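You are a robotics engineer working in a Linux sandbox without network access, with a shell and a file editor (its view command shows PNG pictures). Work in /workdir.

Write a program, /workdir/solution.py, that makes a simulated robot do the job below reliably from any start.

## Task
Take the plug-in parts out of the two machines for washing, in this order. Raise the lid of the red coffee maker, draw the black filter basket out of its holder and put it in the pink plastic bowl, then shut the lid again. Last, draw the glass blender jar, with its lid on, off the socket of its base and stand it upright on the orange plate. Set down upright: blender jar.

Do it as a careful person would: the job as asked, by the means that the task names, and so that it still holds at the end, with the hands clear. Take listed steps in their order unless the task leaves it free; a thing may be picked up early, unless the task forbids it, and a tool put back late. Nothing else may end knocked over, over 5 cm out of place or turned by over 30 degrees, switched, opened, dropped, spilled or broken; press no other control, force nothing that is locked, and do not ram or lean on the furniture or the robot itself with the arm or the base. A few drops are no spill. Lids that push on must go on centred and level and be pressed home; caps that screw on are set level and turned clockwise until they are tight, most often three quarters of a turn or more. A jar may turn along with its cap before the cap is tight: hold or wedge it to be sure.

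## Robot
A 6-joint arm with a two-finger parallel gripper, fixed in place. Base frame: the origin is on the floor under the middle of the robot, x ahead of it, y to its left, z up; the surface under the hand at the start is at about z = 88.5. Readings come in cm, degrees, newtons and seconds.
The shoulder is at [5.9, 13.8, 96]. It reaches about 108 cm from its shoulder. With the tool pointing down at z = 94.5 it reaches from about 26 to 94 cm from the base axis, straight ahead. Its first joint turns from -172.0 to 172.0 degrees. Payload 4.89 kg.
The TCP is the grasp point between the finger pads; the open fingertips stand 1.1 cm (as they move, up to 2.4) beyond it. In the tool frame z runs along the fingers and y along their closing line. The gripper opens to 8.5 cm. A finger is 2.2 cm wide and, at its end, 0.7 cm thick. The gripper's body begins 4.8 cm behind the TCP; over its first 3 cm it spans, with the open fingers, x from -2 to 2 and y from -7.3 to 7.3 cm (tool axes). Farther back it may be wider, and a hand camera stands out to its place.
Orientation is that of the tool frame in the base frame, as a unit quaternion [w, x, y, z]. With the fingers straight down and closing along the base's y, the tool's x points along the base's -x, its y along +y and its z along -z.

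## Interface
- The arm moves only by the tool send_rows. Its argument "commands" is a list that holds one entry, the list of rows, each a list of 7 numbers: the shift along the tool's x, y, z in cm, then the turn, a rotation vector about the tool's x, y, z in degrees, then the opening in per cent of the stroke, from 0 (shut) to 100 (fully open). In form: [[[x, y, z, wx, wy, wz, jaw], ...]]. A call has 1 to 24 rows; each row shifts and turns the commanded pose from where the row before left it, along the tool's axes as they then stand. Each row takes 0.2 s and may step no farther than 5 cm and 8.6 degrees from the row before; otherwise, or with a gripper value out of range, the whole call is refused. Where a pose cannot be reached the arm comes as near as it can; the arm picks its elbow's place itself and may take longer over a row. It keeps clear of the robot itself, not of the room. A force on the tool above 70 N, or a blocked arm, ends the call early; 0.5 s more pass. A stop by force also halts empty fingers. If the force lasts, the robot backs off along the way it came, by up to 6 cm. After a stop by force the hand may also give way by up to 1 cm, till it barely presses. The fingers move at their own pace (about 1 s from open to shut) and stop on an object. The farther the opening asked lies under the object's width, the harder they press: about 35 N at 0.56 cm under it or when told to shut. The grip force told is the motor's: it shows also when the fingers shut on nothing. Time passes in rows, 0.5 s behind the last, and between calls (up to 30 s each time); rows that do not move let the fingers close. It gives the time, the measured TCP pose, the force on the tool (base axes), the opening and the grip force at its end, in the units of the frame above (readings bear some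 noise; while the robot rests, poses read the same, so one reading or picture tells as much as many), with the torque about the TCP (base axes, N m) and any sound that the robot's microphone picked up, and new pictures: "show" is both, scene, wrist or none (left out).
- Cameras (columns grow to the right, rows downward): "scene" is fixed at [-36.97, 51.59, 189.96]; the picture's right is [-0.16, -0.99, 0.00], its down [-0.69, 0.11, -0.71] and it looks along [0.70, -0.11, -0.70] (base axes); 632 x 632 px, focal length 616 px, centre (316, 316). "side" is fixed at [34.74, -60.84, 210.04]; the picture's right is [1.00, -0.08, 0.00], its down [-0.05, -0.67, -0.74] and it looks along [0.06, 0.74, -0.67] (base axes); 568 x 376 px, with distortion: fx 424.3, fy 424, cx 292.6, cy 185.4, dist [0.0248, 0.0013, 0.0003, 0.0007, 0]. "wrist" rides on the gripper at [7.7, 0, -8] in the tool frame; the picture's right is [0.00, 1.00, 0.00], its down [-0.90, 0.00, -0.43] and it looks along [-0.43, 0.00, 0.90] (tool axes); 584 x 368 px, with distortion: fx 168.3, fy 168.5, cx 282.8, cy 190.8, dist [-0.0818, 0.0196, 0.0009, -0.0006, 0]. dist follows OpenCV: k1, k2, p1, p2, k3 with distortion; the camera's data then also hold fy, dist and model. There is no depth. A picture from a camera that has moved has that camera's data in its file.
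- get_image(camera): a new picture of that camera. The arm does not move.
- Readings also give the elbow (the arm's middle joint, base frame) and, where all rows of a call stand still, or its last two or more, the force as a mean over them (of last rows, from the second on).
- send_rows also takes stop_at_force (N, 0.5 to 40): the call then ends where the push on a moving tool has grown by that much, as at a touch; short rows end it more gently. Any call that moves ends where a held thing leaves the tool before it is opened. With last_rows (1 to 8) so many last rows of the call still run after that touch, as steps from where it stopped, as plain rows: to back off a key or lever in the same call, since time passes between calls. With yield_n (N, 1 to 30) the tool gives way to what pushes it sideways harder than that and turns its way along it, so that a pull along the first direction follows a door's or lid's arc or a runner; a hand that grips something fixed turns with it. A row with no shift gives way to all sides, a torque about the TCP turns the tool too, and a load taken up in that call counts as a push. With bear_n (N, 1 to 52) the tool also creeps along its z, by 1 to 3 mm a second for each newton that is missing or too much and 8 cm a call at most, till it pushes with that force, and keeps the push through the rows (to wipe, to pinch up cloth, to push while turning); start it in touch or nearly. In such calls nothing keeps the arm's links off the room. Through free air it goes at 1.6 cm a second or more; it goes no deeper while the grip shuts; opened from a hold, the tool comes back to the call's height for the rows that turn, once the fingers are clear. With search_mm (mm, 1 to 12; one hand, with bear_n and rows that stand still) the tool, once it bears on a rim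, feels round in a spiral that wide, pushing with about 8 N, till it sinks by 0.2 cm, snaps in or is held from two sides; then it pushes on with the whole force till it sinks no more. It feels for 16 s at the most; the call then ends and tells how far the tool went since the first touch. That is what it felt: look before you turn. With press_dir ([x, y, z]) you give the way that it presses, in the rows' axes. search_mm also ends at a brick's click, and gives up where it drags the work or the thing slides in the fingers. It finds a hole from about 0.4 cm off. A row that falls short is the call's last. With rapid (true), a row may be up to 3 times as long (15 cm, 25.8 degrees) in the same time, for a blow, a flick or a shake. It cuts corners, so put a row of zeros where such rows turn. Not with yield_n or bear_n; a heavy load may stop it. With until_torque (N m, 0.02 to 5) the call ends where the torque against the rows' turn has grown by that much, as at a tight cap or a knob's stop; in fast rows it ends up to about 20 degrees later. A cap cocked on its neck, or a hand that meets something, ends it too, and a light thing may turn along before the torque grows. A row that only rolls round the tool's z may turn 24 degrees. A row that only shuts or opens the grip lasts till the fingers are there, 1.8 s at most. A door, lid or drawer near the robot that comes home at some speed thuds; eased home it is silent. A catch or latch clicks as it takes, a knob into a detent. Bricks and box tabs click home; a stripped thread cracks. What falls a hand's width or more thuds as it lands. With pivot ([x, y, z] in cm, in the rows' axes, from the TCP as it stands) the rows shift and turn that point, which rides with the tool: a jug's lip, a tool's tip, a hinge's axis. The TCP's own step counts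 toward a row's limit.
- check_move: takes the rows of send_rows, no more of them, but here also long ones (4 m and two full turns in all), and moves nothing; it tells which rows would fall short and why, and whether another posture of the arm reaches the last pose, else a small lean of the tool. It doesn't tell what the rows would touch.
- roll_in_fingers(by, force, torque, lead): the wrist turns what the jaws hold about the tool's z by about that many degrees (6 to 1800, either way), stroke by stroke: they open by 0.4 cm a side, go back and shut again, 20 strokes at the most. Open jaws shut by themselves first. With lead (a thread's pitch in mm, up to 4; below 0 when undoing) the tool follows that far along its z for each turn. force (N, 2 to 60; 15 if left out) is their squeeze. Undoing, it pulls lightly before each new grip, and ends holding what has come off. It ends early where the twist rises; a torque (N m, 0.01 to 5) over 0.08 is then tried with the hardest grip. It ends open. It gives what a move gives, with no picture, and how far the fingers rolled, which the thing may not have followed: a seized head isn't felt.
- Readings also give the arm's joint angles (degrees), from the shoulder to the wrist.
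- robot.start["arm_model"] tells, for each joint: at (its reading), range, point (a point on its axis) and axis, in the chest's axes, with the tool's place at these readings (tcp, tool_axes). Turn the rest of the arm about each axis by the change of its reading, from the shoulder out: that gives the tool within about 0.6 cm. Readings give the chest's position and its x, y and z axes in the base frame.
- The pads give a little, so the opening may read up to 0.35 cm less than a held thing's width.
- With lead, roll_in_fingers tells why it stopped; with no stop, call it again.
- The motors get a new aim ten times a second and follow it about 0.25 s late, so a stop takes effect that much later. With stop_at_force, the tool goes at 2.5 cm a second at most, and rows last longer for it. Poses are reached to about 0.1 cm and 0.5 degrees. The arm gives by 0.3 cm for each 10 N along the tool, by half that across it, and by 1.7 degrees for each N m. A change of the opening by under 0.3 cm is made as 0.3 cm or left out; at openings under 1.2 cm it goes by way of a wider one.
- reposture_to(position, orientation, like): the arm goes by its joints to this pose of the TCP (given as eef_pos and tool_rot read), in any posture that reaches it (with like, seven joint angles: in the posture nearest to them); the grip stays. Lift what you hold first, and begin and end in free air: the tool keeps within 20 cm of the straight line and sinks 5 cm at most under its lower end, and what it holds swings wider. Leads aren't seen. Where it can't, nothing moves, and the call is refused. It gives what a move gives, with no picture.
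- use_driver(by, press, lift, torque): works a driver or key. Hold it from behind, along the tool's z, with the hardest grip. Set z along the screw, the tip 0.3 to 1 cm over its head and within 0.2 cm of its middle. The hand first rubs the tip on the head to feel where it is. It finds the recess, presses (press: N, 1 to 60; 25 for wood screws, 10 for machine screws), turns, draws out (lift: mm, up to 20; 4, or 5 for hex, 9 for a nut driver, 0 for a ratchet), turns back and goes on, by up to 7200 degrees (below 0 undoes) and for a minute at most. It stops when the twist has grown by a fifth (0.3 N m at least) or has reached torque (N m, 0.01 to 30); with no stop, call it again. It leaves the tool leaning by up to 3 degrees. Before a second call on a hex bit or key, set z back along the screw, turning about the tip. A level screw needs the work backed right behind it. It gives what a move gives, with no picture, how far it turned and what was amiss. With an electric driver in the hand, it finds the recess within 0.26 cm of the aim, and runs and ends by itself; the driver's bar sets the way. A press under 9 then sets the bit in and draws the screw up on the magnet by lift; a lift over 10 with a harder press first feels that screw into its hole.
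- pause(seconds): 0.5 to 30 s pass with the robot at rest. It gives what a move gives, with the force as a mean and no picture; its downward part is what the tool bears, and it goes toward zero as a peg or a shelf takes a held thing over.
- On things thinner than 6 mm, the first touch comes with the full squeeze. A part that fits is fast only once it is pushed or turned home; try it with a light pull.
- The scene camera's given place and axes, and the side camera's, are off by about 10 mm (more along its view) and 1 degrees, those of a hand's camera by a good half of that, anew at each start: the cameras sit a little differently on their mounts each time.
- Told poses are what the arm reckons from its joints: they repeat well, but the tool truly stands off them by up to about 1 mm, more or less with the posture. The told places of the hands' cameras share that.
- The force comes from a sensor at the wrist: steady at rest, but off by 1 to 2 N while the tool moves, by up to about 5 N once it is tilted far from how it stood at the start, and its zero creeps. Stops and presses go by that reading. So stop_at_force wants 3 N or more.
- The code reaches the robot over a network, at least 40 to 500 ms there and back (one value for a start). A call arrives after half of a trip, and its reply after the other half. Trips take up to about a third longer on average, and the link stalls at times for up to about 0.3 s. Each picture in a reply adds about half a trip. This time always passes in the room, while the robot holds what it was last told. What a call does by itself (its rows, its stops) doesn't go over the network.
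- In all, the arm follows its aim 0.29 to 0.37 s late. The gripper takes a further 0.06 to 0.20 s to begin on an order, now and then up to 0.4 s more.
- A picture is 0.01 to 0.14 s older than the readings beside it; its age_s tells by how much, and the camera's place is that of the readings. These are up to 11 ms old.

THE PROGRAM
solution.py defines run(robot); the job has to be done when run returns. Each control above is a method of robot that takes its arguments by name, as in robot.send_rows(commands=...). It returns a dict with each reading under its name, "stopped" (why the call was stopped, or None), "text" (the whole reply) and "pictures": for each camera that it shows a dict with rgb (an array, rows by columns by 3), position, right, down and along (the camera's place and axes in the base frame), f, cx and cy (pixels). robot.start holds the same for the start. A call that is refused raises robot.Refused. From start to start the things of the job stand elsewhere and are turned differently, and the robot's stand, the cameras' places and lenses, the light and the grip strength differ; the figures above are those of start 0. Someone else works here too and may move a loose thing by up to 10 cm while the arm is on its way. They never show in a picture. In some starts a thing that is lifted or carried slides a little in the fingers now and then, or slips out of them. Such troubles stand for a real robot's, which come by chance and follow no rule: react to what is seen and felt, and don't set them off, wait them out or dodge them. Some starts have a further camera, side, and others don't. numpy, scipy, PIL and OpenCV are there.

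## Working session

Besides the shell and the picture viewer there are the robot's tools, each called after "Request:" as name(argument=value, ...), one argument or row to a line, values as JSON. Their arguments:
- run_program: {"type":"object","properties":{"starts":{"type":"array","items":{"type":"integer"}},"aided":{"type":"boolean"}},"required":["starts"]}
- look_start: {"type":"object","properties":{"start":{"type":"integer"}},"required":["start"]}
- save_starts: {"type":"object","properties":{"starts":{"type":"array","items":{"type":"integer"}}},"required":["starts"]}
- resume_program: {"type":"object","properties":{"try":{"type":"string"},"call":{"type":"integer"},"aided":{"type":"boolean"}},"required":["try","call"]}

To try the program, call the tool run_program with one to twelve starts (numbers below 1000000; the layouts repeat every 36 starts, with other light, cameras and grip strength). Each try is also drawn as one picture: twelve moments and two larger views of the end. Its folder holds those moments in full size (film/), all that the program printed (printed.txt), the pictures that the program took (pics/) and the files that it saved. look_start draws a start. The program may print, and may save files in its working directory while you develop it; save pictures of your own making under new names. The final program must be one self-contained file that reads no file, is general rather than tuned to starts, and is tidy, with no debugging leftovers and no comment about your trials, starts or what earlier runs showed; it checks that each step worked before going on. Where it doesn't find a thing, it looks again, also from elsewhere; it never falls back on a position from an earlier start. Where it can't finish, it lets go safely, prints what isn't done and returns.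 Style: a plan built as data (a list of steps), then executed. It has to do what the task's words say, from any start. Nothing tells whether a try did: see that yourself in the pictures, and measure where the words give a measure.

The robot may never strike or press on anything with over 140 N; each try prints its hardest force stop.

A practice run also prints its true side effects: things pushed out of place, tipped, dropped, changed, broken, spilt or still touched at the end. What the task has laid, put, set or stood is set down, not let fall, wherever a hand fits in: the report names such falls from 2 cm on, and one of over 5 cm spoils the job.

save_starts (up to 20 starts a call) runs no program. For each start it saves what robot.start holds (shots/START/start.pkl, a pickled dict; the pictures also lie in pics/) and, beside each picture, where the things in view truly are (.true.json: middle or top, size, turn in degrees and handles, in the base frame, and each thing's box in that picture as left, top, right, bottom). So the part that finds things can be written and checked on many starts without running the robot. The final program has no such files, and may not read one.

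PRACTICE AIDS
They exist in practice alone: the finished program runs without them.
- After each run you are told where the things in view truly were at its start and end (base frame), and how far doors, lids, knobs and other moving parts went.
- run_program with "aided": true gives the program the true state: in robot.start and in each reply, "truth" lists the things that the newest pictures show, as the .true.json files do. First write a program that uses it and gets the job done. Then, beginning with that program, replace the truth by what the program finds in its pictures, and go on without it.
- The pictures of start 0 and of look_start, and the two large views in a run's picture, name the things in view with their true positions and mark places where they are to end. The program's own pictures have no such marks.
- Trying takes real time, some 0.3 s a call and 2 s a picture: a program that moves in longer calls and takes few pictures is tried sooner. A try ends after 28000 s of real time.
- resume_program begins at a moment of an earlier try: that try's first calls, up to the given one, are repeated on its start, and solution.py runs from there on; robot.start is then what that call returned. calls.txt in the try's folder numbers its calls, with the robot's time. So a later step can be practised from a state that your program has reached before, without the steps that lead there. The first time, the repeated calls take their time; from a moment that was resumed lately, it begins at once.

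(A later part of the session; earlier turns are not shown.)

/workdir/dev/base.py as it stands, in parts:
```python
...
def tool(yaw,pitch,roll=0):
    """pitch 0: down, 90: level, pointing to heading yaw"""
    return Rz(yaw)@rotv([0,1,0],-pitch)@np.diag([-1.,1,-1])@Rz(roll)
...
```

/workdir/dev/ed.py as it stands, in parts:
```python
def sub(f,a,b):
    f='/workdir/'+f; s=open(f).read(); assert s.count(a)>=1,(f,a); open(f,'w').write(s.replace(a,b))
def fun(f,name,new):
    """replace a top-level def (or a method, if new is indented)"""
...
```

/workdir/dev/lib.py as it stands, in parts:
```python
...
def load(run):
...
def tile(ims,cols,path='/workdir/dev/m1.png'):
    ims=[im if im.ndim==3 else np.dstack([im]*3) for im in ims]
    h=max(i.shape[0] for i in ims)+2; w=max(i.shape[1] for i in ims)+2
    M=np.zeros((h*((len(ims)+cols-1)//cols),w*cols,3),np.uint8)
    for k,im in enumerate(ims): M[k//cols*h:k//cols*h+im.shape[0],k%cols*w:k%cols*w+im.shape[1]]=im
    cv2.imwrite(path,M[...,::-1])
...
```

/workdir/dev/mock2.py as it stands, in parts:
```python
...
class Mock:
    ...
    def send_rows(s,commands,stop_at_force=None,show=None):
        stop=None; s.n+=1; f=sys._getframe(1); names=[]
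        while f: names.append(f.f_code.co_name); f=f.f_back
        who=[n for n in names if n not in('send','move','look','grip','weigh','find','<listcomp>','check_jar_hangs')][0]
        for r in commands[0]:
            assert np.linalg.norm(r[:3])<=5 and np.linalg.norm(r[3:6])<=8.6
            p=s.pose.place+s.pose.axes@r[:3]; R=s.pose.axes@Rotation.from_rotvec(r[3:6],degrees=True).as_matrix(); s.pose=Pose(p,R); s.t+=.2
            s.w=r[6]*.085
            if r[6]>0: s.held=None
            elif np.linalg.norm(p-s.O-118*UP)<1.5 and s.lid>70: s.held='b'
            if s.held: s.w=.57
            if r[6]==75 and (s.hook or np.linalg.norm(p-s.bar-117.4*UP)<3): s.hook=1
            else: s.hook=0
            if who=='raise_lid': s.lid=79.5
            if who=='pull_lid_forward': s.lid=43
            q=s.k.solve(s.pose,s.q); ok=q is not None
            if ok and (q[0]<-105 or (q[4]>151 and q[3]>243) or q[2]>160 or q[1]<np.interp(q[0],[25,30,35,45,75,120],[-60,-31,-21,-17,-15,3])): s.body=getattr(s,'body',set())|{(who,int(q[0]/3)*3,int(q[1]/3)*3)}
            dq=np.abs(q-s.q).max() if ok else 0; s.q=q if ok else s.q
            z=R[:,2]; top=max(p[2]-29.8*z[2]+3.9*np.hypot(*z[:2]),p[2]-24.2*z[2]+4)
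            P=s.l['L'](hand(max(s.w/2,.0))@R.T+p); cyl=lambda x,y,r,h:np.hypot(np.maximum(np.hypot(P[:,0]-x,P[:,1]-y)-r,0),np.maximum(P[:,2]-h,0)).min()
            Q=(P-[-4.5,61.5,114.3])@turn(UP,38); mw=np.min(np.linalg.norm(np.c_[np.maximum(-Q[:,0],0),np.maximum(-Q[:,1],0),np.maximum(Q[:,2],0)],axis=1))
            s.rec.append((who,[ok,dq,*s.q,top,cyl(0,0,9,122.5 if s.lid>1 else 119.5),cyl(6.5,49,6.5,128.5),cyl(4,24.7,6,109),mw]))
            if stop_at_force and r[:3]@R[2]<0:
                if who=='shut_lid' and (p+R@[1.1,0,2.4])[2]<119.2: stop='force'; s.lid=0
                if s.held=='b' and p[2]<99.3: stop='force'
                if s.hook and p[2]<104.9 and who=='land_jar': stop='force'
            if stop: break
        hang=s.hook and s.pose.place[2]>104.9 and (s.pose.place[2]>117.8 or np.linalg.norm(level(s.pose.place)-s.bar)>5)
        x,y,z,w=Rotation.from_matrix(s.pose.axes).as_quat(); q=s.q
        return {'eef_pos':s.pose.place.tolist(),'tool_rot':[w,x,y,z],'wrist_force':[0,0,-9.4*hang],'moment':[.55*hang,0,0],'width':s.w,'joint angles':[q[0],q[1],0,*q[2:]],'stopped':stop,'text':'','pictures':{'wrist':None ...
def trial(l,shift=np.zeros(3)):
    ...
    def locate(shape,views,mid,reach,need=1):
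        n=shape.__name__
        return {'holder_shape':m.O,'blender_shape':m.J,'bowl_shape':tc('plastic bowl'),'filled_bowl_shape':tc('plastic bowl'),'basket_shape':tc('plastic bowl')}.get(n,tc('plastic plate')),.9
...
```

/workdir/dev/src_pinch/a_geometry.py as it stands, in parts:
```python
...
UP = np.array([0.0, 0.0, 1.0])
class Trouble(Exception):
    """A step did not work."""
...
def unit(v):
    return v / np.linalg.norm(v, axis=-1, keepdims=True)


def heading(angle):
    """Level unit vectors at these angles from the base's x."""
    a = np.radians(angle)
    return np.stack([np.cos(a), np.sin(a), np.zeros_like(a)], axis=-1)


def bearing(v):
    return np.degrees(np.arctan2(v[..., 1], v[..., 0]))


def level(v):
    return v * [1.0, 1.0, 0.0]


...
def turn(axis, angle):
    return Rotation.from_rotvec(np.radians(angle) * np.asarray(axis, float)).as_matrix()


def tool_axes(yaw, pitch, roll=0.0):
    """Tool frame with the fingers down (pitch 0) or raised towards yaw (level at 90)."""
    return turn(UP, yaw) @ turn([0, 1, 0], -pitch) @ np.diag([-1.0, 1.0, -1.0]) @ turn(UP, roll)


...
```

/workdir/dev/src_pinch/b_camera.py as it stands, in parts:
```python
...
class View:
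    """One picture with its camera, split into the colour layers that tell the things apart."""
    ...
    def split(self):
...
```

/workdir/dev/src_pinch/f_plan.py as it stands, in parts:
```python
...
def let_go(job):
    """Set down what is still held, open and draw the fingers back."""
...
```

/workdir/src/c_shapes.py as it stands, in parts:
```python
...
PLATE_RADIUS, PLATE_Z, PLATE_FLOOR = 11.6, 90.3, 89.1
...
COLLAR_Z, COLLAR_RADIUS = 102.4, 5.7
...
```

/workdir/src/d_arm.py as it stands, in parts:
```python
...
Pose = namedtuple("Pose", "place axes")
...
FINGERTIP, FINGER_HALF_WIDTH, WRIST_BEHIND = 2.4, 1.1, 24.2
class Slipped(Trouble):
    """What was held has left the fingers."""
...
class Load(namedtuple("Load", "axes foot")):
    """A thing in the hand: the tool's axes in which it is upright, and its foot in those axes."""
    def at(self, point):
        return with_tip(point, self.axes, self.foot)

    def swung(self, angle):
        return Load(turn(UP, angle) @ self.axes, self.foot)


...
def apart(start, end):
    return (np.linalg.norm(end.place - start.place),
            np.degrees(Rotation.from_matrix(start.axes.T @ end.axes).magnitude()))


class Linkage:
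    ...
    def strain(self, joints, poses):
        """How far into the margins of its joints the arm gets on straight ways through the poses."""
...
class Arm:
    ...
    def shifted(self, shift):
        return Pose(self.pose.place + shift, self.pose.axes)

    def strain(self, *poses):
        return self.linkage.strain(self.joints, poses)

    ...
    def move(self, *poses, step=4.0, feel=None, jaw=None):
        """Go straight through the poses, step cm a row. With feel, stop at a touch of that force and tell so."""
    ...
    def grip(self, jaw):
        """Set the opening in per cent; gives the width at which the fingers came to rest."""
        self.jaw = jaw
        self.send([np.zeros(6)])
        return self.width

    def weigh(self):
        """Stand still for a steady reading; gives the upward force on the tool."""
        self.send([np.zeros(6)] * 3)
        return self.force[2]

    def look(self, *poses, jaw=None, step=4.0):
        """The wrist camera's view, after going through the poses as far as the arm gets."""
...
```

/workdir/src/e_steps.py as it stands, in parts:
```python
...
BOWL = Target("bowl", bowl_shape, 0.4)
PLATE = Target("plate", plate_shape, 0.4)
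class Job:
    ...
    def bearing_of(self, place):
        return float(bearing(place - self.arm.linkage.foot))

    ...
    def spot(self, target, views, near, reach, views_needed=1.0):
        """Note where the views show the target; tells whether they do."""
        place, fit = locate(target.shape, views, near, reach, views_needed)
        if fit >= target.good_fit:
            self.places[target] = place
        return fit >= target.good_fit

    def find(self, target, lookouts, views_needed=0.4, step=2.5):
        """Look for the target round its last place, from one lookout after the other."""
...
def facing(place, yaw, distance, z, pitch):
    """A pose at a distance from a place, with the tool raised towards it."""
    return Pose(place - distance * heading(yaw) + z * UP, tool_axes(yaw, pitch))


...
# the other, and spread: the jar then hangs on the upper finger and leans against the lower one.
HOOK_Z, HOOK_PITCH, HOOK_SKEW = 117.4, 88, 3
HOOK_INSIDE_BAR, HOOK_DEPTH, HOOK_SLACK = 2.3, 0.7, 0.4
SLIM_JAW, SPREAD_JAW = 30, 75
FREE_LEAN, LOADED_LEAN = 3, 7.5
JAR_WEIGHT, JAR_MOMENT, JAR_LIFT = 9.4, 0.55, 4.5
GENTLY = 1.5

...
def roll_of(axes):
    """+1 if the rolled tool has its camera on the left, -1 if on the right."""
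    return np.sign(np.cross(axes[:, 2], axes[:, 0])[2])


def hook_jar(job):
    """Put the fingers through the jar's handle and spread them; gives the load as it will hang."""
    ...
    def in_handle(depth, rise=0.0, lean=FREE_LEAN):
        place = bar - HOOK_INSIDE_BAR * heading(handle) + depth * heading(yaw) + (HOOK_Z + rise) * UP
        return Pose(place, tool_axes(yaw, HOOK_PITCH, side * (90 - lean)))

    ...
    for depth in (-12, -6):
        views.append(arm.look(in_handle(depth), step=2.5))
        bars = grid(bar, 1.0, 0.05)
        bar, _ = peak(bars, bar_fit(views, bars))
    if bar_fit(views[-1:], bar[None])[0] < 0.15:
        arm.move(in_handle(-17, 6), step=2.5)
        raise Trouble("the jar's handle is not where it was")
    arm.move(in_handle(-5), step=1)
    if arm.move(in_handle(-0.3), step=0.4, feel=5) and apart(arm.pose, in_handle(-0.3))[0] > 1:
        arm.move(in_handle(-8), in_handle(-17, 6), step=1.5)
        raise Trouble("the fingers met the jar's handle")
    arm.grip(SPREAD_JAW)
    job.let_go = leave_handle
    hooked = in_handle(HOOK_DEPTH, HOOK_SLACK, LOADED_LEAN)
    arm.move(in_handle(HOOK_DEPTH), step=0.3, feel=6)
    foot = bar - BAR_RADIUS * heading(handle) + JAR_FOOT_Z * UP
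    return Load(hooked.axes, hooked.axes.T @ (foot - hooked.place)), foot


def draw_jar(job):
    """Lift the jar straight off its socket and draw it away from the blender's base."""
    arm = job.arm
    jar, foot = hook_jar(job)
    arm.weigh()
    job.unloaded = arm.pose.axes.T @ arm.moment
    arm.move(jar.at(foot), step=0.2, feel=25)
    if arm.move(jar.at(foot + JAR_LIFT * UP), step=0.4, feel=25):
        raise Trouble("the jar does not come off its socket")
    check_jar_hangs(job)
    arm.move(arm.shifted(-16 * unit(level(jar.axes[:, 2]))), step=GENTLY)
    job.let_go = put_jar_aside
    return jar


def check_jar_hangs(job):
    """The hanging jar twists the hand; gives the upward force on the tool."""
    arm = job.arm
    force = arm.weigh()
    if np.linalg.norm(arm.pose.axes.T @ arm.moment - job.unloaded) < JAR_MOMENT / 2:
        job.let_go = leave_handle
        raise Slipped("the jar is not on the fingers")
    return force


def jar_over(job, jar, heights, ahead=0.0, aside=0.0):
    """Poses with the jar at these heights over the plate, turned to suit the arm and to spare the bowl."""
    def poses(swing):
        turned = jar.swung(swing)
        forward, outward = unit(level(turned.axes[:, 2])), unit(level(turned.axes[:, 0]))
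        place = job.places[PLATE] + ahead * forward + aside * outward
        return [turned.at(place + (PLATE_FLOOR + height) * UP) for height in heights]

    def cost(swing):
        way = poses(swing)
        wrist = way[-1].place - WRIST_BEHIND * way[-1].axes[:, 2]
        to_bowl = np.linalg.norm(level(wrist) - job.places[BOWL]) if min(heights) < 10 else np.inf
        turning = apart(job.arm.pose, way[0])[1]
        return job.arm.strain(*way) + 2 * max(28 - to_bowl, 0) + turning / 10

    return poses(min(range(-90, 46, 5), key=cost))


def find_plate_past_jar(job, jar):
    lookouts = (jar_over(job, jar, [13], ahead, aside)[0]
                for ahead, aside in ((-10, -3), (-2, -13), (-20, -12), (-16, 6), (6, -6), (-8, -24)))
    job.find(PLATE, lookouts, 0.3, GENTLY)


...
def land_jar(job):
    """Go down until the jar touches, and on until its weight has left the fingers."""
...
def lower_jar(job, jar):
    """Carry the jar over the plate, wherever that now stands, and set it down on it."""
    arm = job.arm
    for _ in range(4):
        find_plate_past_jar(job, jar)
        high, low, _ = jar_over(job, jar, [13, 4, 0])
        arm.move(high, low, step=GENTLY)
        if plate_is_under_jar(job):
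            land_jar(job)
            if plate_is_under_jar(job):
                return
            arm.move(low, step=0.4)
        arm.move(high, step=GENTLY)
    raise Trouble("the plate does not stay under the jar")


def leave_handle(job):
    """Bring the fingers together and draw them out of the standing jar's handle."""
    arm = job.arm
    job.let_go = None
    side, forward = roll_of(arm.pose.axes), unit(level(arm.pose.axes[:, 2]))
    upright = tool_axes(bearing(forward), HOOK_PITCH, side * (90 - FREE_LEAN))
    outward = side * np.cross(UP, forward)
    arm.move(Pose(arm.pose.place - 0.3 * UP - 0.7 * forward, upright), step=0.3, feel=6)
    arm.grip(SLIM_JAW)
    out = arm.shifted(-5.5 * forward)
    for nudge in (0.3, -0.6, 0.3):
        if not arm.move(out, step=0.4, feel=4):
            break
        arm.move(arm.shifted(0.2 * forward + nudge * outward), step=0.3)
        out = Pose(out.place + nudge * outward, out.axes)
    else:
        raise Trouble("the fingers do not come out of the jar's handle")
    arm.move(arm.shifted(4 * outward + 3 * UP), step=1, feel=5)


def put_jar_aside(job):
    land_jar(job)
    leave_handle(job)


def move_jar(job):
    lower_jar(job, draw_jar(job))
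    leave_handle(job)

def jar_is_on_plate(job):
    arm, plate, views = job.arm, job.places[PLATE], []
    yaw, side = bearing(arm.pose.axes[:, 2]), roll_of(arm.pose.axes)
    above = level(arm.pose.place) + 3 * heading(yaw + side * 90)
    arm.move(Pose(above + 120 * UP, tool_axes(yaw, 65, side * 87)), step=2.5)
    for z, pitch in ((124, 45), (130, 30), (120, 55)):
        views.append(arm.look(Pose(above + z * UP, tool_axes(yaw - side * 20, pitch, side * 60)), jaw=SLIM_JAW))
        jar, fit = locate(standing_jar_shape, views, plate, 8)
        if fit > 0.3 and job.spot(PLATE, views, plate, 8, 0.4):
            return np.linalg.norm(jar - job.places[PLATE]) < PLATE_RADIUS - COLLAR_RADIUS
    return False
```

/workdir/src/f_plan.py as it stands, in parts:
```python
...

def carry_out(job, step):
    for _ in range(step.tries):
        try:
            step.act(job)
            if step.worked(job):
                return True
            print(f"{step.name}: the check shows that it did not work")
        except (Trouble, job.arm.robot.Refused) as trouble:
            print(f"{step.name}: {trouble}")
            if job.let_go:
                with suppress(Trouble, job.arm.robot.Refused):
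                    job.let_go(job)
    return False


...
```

```bash
cd /workdir/dev; python - <<'E'
from ed import *
f='src/e_steps.py'
sub(f,'''HOOK_Z, HOOK_PITCH, HOOK_SKEW = 117.4, 88, 3
HOOK_INSIDE_BAR, HOOK_DEPTH, HOOK_SLACK = 2.3, 0.7, 0.4''','''HOOK_Z, HOOK_PITCH, HOOK_SKEW = 117.4, 80, 3
HOOK_INSIDE_BAR, HOOK_SLACK, CARRY_TILT = 2.3, 0.4, 12''')
sub(f,"JAR_WEIGHT, JAR_MOMENT, JAR_LIFT = 9.4, 0.55, 4.5","JAR_WEIGHT, JAR_MOMENT = 9.4, 0.55")
sub(f,'''    if arm.move(in_handle(-0.3), step=0.4, feel=5) and apart(arm.pose, in_handle(-0.3))[0] > 1:
        arm.move(in_handle(-8), in_handle(-17, 6), step=1.5)
        raise Trouble("the fingers met the jar's handle")
    arm.grip(SPREAD_JAW)
    job.let_go = leave_handle
    hooked = in_handle(HOOK_DEPTH, HOOK_SLACK, LOADED_LEAN)
    arm.move(in_handle(HOOK_DEPTH), step=0.3, feel=6)
''','''    job.let_go = slide_out_of_handle
    if arm.move(in_handle(-0.7), step=0.4, feel=5) and apart(arm.pose, in_handle(-0.7))[0] > 1:
        raise Trouble("the fingers met the jar's handle")
    job.let_go = leave_handle
    arm.grip(SPREAD_JAW)
    arm.move(in_handle(0), step=0.3, feel=6)
    hooked = in_handle(0, HOOK_SLACK, LOADED_LEAN)
''')
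fun(f,'draw_jar','''def draw_jar(job):
    """Lift the jar straight off its socket, lean it back on the hand and draw it away from its base."""
    arm = job.arm
    jar, foot = hook_jar(job)
    arm.weigh()
    job.unloaded = arm.pose.axes.T @ arm.moment
    job.let_go = lambda job: return_jar(job, jar.at(foot - HOOK_SLACK * UP))
    arm.move(jar.at(foot), step=0.2, feel=25)
    if arm.move(jar.at(foot + 2.5 * UP), step=0.4, feel=25):
        raise Trouble("the jar does not come off its socket")
    check_jar_hangs(job)
    job.let_go = put_jar_aside
    leaning = jar.tilted(CARRY_TILT)
    arm.move(leaning.at(foot + 4.5 * UP), step=0.8)
    arm.move(leaning.at(foot + 4.5 * UP - 15 * jar.forward), step=GENTLY)
    return jar


def return_jar(job, seated):
    job.arm.move(seated, step=0.3, feel=2 * JAR_WEIGHT)
    leave_handle(job)
''')
fun(f,'check_jar_hangs','''def check_jar_hangs(job):
    """The hanging jar twists the hand; gives the upward force on the tool."""
    arm = job.arm
    force = arm.weigh()
    if abs((arm.pose.axes.T @ arm.moment - job.unloaded)[2]) < JAR_MOMENT / 2:
        job.let_go = leave_handle
        raise Slipped("the jar is not on the fingers")
    return force
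''')
fun(f,'jar_over','''def jar_over(job, jar, heights, ahead=0.0, aside=0.0):
    """Poses with the jar at these heights over the plate, turned to suit the arm and to spare the bowl."""
    def poses(swing):
        turned = jar.swung(swing)
        place = job.places[PLATE] + ahead * turned.forward + aside * unit(level(turned.axes[:, 0]))
        return [turned.tilted(CARRY_TILT if height > 5 else 0).at(place + (PLATE_FLOOR + height) * UP)
                for height in heights]

    def cost(swing):
        way = poses(swing)
        wrist = way[-1].place - WRIST_BEHIND * way[-1].axes[:, 2]
        to_bowl = np.linalg.norm(level(wrist) - job.places[BOWL]) if min(heights) < 10 else np.inf
        turning = apart(job.arm.pose, way[0])[1]
        return job.arm.strain(*way) + 2 * max(30 - to_bowl, 0) + turning / 10

    return poses(min(range(-90, 46, 5), key=cost))
''')
fun(f,'find_plate_past_jar','''def find_plate_past_jar(job, jar):
    lookouts = (jar_over(job, jar, [CARRY_HEIGHT], ahead, aside)[0]
                for ahead, aside in ((-12, -3), (-6, -13), (-22, -12), (-18, 7), (-14, -24)))
    job.find(PLATE, lookouts, 0.3, GENTLY)
''')
sub(f,"GENTLY = 1.5","CARRY_HEIGHT, GENTLY = 15, 1.5")
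sub(f,"[13, 4, 0]","[CARRY_HEIGHT, 3, 0]")
sub(f,'''        arm.move(high, low, step=GENTLY)
''','''        arm.move(high, step=GENTLY)
        arm.move(low, step=1)
''')
fun(f,'leave_handle','''def leave_handle(job):
    """Bring the fingers together and draw them out of the standing jar's handle."""
    arm = job.arm
    job.let_go = slide_out_of_handle
    forward = unit(level(arm.pose.axes[:, 2]))
    upright = tool_axes(bearing(forward), HOOK_PITCH, roll_of(arm.pose.axes) * (90 - FREE_LEAN))
    arm.move(Pose(arm.pose.place - 0.2 * UP - 0.6 * forward, upright), step=0.3, feel=6)
    slide_out_of_handle(job)


def slide_out_of_handle(job):
    arm = job.arm
    arm.grip(SLIM_JAW)
    forward, outward = (unit(level(arm.pose.axes[:, i])) for i in (2, 0))
    out = arm.shifted(-5 * forward)
    for nudge in (0.3, -0.6, 0.3):
        if not arm.move(out, step=0.4, feel=4):
            job.let_go = None
            arm.move(arm.shifted(6 * outward + 4 * UP), step=1, feel=5)
            return
        arm.move(arm.shifted(0.2 * forward + nudge * outward), step=0.3)
        out = Pose(out.place + nudge * outward, out.axes)
    raise Trouble("the fingers do not come out of the jar's handle")
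''')
fun(f,'put_jar_aside','''def put_jar_aside(job):
    arm = job.arm
    upright = tool_axes(bearing(arm.pose.axes[:, 2]), HOOK_PITCH, roll_of(arm.pose.axes) * (90 - LOADED_LEAN))
    arm.move(Pose(arm.pose.place, upright), step=1)
    land_jar(job)
    leave_handle(job)
''')
fun(f,'jar_is_on_plate','''def jar_is_on_plate(job):
    """Rise beside the jar and look at it and the plate from where the arm gets easily."""
    arm, plate, views = job.arm, job.places[PLATE], []
    yaw = bearing(arm.pose.axes[:, 2])
    arm.move(Pose(level(arm.pose.place) + 10 * heading(yaw) + 122 * UP,
                  tool_axes(yaw, 65, roll_of(arm.pose.axes) * 87)), step=2.5)
    lookouts = [facing(plate, job.bearing_of(plate) + swing, 18, 123, 48) for swing in range(-90, 31, 20)]
    for pose in sorted(lookouts, key=lambda pose: arm.strain(pose) + apart(arm.pose, pose)[0] / 5)[:3]:
        views.append(arm.look(pose, jaw=100))
        jar, fit = locate(standing_jar_shape, views, plate, 2)
        if fit > 0.3 and job.spot(PLATE, views, plate, 8, 0.4):
            return np.linalg.norm(jar - job.places[PLATE]) < PLATE_RADIUS - COLLAR_RADIUS
    return False
''')
sub('src/d_arm.py','''    def swung(self, angle):
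        return Load(turn(UP, angle) @ self.axes, self.foot)
''','''    @property
    def forward(self):
        return unit(level(self.axes[:, 2]))

    def swung(self, angle):
        return Load(turn(UP, angle) @ self.axes, self.foot)

    def tilted(self, angle):
        """With the fingers raised by this angle."""
        return Load(turn(np.cross(self.forward, UP), angle) @ self.axes, self.foot)
''')
fun('src/f_plan.py','carry_out','''def free_hand(job):
    """Set down and let go of what is still held, then back away; tells whether the hand is free."""
    arm = job.arm
    for _ in range(3):
        with suppress(Trouble, arm.robot.Refused):
            if job.let_go:
                job.let_go(job)
            if arm.pose.place[2] < 122:
                arm.move(arm.shifted(-3 * arm.pose.axes[:, 2]), step=1, feel=6)
                arm.move(Pose(level(arm.pose.place) + 122 * UP, arm.pose.axes), step=1.5, feel=6)
            break
    return job.let_go is None


def carry_out(job, step):
    for _ in range(step.tries):
        try:
            step.act(job)
            if step.worked(job):
                return True
            print(f"{step.name}: the check shows that it did not work")
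        except (Trouble, job.arm.robot.Refused) as trouble:
            print(f"{step.name}: {trouble}")
            if not free_hand(job):
                break
    return False
''')
sub('dev/mock2.py',"'moment':[.55*hang,0,0]","'moment':(.55*hang*s.pose.axes[:,2]).tolist()")
sub('dev/mock2.py',"top,cyl(0,0,9","top+1000*0,cyl(0,0,9")
E
cd ..; dev/build.sh; cd dev; python mock2.py | grep -vE "survey|coffee|_lid|basket|bail"; for d in "-8 0" "0 10" "0 -10"; do python mock2.py $d | grep -vE "survey|coffee| raise_lid| see_lid|draw_basket|measure_jar|hook_jar|draw_jar|_lid|dq" > /tmp/mock_$(echo $d | tr ' ' _).txt & done; wait; cat /tmp/mock_*.txt | cut -c1-220
```

```text
1149 solution.py
2 [] ['stand the blender jar on the plate: the plate is not to be seen', 'stand the blender jar on the plate: the plate is not to be seen', 'stand the blender jar on the plate: the plate is not to be seen'] []
9 [] ['stand the blender jar on the plate: the plate is not to be seen', 'stand the blender jar on the plate: the plate is not to be seen', 'stand the blender jar on the plate: the plate is not to be seen'] []
11 [] ['stand the blender jar on the plate: the plate is not to be seen', 'stand the blender jar on the plate: the plate is not to be seen', 'stand the blender jar on the plate: the plate is not to be seen'] []
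calls 105 t 104.60000000000095
                       dq, q1 q2 q3 q4 q5 q6 ranges, top, clear cm/blender/moka/microwave
         look_at_plate  12  -95..61    -20..9      92..111    91..175    37..88    -31..-10  151.9 [10.1 22.1 19.6 25.5]
           measure_jar  11  -65..70    -14..24     65..127    95..200    34..109   -46..81   150.7 [15.9 13.3 19.9 20. ]
              hook_jar   7  -38..69     -2..54     49..116   156..209    74..106    15..87   148.9 [35.6  0.  18.8  2.9]
              draw_jar   4  -39..65     12..54     47..120   180..224    73..89     80..87   129.3 [35.5  0.  19.   2.7]
   find_plate_past_jar   5  -31..97    -26..31     92..157   215..232    76..149    79..83   125.1 [31.8 11.5 22.5 14.1]
             lower_jar   5  -15..96    -22..33    105..155   218..235    91..146    80..94   122.8 [20.5 17.2 18.6 12.7]
    plate_is_under_jar   0  -15..84      7..37    105..150   218..244   100..139    84..94   116.9 [20.5 17.2 18.4 12.7]
              land_jar   1  -38..84      7..37    102..150   201..244    74..139    80..94   131.0 [20.5 10.2 18.4 11.9]
          leave_handle   1  -39..84     15..37    106..151   222..245    74..140    80..99   113.9 [20.6 10.3 18.5 12. ]
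   slide_out_of_handle   3  -41..96      9..36    107..155   217..247    72..153    84..107  117.7 [20.8 10.4 18.6 12.4]
       jar_is_on_plate  14  -13..100   -13..38     32..143    51..220   104..150    83..129  147.3 [17.5 13.5 18.1  9.1]
         put_jar_aside   4  -39..61      8..23    102..117   201..220    74..85     80..82   131.0 [35.6 10.2 23.3 13.5]
             free_hand   3  -32..68     -3..25    114..135   203..229    80..92     85..87   131.0 [42.4 18.2 29.5 15.5]
1 [] ['stand the blender jar on the plate: the plate is not to be seen', 'stand the blender jar on the plate: the plate is not to be seen', 'stand the blender jar on the plate: the plate is not to be seen'] []
2 [] ['stand the blender jar on the plate: the plate is not to be seen', 'stand the blender jar on the plate: the plate is not to be seen', 'stand the blender jar on the plate: the plate is not to be seen'] []
5 [] ['stand the blender jar on the plate: the plate is not to be seen', 'stand the blender jar on the plate: the plate is not to be seen', 'stand the blender jar on the plate: the plate is not to be seen'] []
8 [] ['stand the blender jar on the plate: the plate is not to be seen', 'stand the blender jar on the plate: the plate is not to be seen', 'stand the blender jar on the plate: the plate is not to be seen'] []
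9 [] ['stand the blender jar on the plate: the plate is not to be seen', 'stand the blender jar on the plate: the plate is not to be seen', 'stand the blender jar on the plate: the plate is not to be seen'] []
10 [] ['stand the blender jar on the plate: the plate is not to be seen', 'stand the blender jar on the plate: the plate is not to be seen', 'stand the blender jar on the plate: the plate is not to be seen'] []
11 [] ['stand the blender jar on the plate: the plate is not to be seen', 'stand the blender jar on the plate: the plate is not to be seen', 'stand the blender jar on the plate: the plate is not to be seen'] []
15 [] ['stand the blender jar on the plate: the plate is not to be seen', 'stand the blender jar on the plate: the plate is not to be seen', 'stand the blender jar on the plate: the plate is not to be seen'] []
16 [] ['stand the blender jar on the plate: the plate is not to be seen', 'stand the blender jar on the plate: the plate is not to be seen', 'stand the blender jar on the plate: the plate is not to be seen'] []
17 [] ['stand the blender jar on the plate: the plate is not to be seen', 'stand the blender jar on the plate: the plate is not to be seen', 'stand the blender jar on the plate: the plate is not to be seen'] []
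22 [] ['stand the blender jar on the plate: the plate is not to be seen', 'stand the blender jar on the plate: the plate is not to be seen', 'stand the blender jar on the plate: the plate is not to be seen'] []
23 [] ['stand the blender jar on the plate: the plate is not to be seen', 'stand the blender jar on the plate: the plate is not to be seen', 'stand the blender jar on the plate: the plate is not to be seen'] []
29 [] ['stand the blender jar on the plate: the plate is not to be seen', 'stand the blender jar on the plate: the plate is not to be seen', 'stand the blender jar on the plate: the plate is not to be seen'] []
32 [] [] [('find_plate_past_jar', 57, -15), ('find_plate_past_jar', 48, -18), ('find_plate_past_jar', 51, -15), ('find_plate_past_jar', 45, -18)]
33 [] ['stand the blender jar on the plate: the plate is not to be seen', 'stand the blender jar on the plate: the plate is not to be seen', 'stand the blender jar on the plate: the plate is not to be seen'] []
calls 106 t 106.00000000000097
          lower_basket  10 -101..11    -46..10     79..140    53..152    46..114   -48..140  151.0 [ 9.1 38.7 26.3 44.8]
            leave_bail   3  -99..-18   -46..6     110..140    65..152    60..115   -51..143  130.4 [17.1 38.4 25.5 44.8]
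     basket_is_in_bowl   7  -99..-19   -45..1      89..131    43..137    60..115   -51..143  147.8 [17.1 40.  27.5 46.3]
         look_at_plate  12  -95..66    -17..8      92..111    91..176    37..88    -31..-9   151.9 [10.2 21.7 19.6 25.2]
   find_plate_past_jar   5  -31..113   -19..31     92..153   215..233    75..152    79..83   125.1 [35.7 11.8 23.6 14.2]
             lower_jar   3  -13..110   -17..28    115..152   223..235    97..149    79..90   122.8 [34.6 25.  26.  19. ]
    plate_is_under_jar   0  -13..90      7..32    116..150   223..244   105..128    85..90   116.9 [34.6 25.  25.8 19. ]
              land_jar   1  -38..90      5..35    101..150   200..244    74..128    80..90   131.0 [34.6 10.2 21.3 11.9]
          leave_handle   1  -39..91     15..35    108..151   223..245    74..129    80..95   113.9 [34.6 10.3 21.4 12. ]
   slide_out_of_handle   3  -41..105     9..35    109..155   221..246    72..145    84..101  117.7 [34.6 10.4 21.6 12.4]
       jar_is_on_plate  14   -9..108   -13..41     27..143    49..220   108..142    92..128  147.2 [34.9 21.1 26.2 14.8]
         put_jar_aside   4  -39..61      5..24    101..120   200..220    74..87     80..82   131.0 [35.6 10.2 23.3 13.5]
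             free_hand   3  -32..68     -6..26    113..138   203..230    80..94     85..88   131.0 [42.4 18.2 29.5 15.5]
2 [] ['stand the blender jar on the plate: the plate is not to be seen', 'stand the blender jar on the plate: the plate is not to be seen', 'stand the blender jar on the plate: the plate is not to be seen'] []
9 [] ['stand the blender jar on the plate: the plate is not to be seen', 'stand the blender jar on the plate: the plate is not to be seen', 'stand the blender jar on the plate: the plate is not to be seen'] []
11 [] ['stand the blender jar on the plate: the plate is not to be seen', 'stand the blender jar on the plate: the plate is not to be seen', 'stand the blender jar on the plate: the plate is not to be seen'] []
16 [] ['stand the blender jar on the plate: the plate is not to be seen', 'stand the blender jar on the plate: the plate is not to be seen', 'stand the blender jar on the plate: the plate is not to be seen'] []
33 [] [] [('find_plate_past_jar', 48, -15), ('find_plate_past_jar', 45, -15)]
calls 105 t 105.60000000000096
          lower_basket   9 -100..11    -27..29     54..136    72..151    46..113   -32..137  151.0 [ 7.8 38.6 22.2 48.9]
            leave_bail   3  -93..-22   -26..23     91..136    87..151    60..114   -35..139  130.4 [11.  38.6 21.8 48.9]
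     basket_is_in_bowl   6  -91..-24   -29..18     69..131    61..138    60..114   -35..139  147.8 [11.4 40.1 23.6 50. ]
         look_at_plate  13  -95..51    -20..8      92..111    91..174    37..88    -33..-10  151.9 [10.5 21.6 20.2 28. ]
   find_plate_past_jar   5  -31..91    -23..31     92..155   215..232    71..148    79..83   125.1 [28.5 11.4 21.4 14.4]
             lower_jar   4  -25..90    -20..27    116..154   223..235    73..144    80..92   122.8 [13.5 16.8 14.7 19.2]
    plate_is_under_jar   0  -25..74      7..32    116..151   223..245    89..132    82..92   116.9 [13.5 16.8 14.6 19.2]
              land_jar   1  -38..74      7..35    102..151   201..245    74..132    80..92   131.0 [13.5 10.2 14.6 11.9]
          leave_handle   1  -39..75     15..34    110..152   224..246    74..133    80..97   113.9 [13.6 10.3 14.7 12. ]
   slide_out_of_handle   3  -41..88      8..34    111..156   221..247    72..148    84..103  117.7 [13.9 10.4 15.  12.4]
       jar_is_on_plate  12  -23..92    -14..29     46..144    54..220    95..145    81..129  147.1 [ 7.8 12.8 14.5 14.7]
         put_jar_aside   4  -39..61      8..23    102..117   201..220    74..87     80..82   131.0 [35.6 10.2 23.3 13.5]
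             free_hand   3  -32..68     -3..25    114..135   203..229    80..94     85..88   131.0 [42.4 18.2 29.5 15.5]
2 [] [] [('find_plate_past_jar', 105, 0)]
calls 105 t 104.80000000000095
          lower_basket  11  -99..11    -44..5      86..142    71..156    46..98    -33..104  151.0 [ 8.  26.2 17.6 32. ]
            leave_bail   3 -101..0     -46..5     117..142    81..156    60..98    -37..104  130.4 [13.  25.8 16.9 32. ]
     basket_is_in_bowl   7 -101..0     -46..-3     94..132    59..144    60..98    -37..104  147.8 [14.8 27.6 18.9 33.5]
         look_at_plate  13  -95..69    -18..9      92..111    91..176    37..88    -34..-9   151.9 [10.8 21.  19.4 25.1]
   find_plate_past_jar   6  -38..107   -25..31     92..156   215..232    75..148    79..83   125.1 [34.3 11.6 23.1 13.7]
             lower_jar   5  -14..105   -21..40     92..154   212..236   104..143    80..92   122.8 [29.3 20.  23.2  6.5]
    plate_is_under_jar   0  -14..90      6..43     92..152   212..246   106..134    85..92   116.9 [29.3 20.  23.   6.5]
              land_jar   1  -14..90      6..43     92..152   212..246   106..134    85..92   116.9 [29.3 20.  23.   6.5]
          leave_handle   1  -14..91     14..43     93..153   215..247   106..135    86..97   113.8 [29.3 20.1 23.1  6.6]
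   slide_out_of_handle   3  -13..104     7..43     94..157   211..248   106..150    90..105  117.6 [29.3 20.4 23.4  7. ]
       jar_is_on_plate  14  -12..107   -15..41     28..145    49..220   109..147    84..129  147.2 [29.5 15.7 22.4  4. ]
```

```bash
cd /workdir/dev; cat > t8.py <<'E'
from lib import *
import json
E=[];ims=[]
for s in range(40):
    d=pickle.load(open(f'../shots/{s}/start.pkl','rb')); th={}
    for f in glob.glob(f'../shots/{s}/pics/*.true.json'):
        for t in json.load(open(f))['things']: th[t['name']]=t
    v=View(d['pictures']['scene'],False); row=[s]
    for n,sh in(('plastic plate',plate_shape),('plastic bowl',bowl_shape)):
        P=level(np.array(th[n]['centre'])); p,fit=locate(sh,[v],P+[6,-7,0],14,0.5); row+=[np.linalg.norm(p-P),fit]
    E.append(row)
E=np.array(E); print(np.percentile(E[:,1:],[0,10,50,90,100],axis=0)); print(E[(E[:,2]<.5)|(E[:,4]<.5)|(E[:,1]>4)|(E[:,3]>4)])
for s,t in((0,228),(6,215),(2,235),(15,205)):
    fs=sorted(glob.glob(f'../runs/021_start{s}/film/*.png')); f=min(fs,key=lambda f:abs(int(f.split('_')[-1][:-5])-t)); print(f)
    ims.append(cv2.imread(f)[:,120:520,::-1])
tile(ims,4)
E
python t8.py
```

```text
[[0.33 0.11 0.13 0.41]
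 [0.73 0.61 0.69 0.6 ]
 [2.12 0.92 1.83 0.7 ]
 [3.88 0.99 3.54 1.  ]
 [5.63 1.   5.96 1.  ]]
[[ 2.    2.16  0.36  2.08  0.76]
 [ 3.    2.59  0.4   1.66  0.98]
 [ 4.    4.34  0.99  2.92  0.72]
 [13.    3.89  0.82  4.14  0.7 ]
 [15.    2.01  0.9   5.96  0.41]
 [24.    5.63  0.63  2.    0.62]
 [25.    0.98  0.11  1.2   0.81]
 [38.    1.93  0.44  2.2   0.55]
 [39.    5.11  0.66  2.83  0.6 ]]
../runs/021_start0/film/10_216s.png
../runs/021_start6/film/10_233s.png
../runs/021_start2/film/10_227s.png
../runs/021_start15/film/10_216s.png
```

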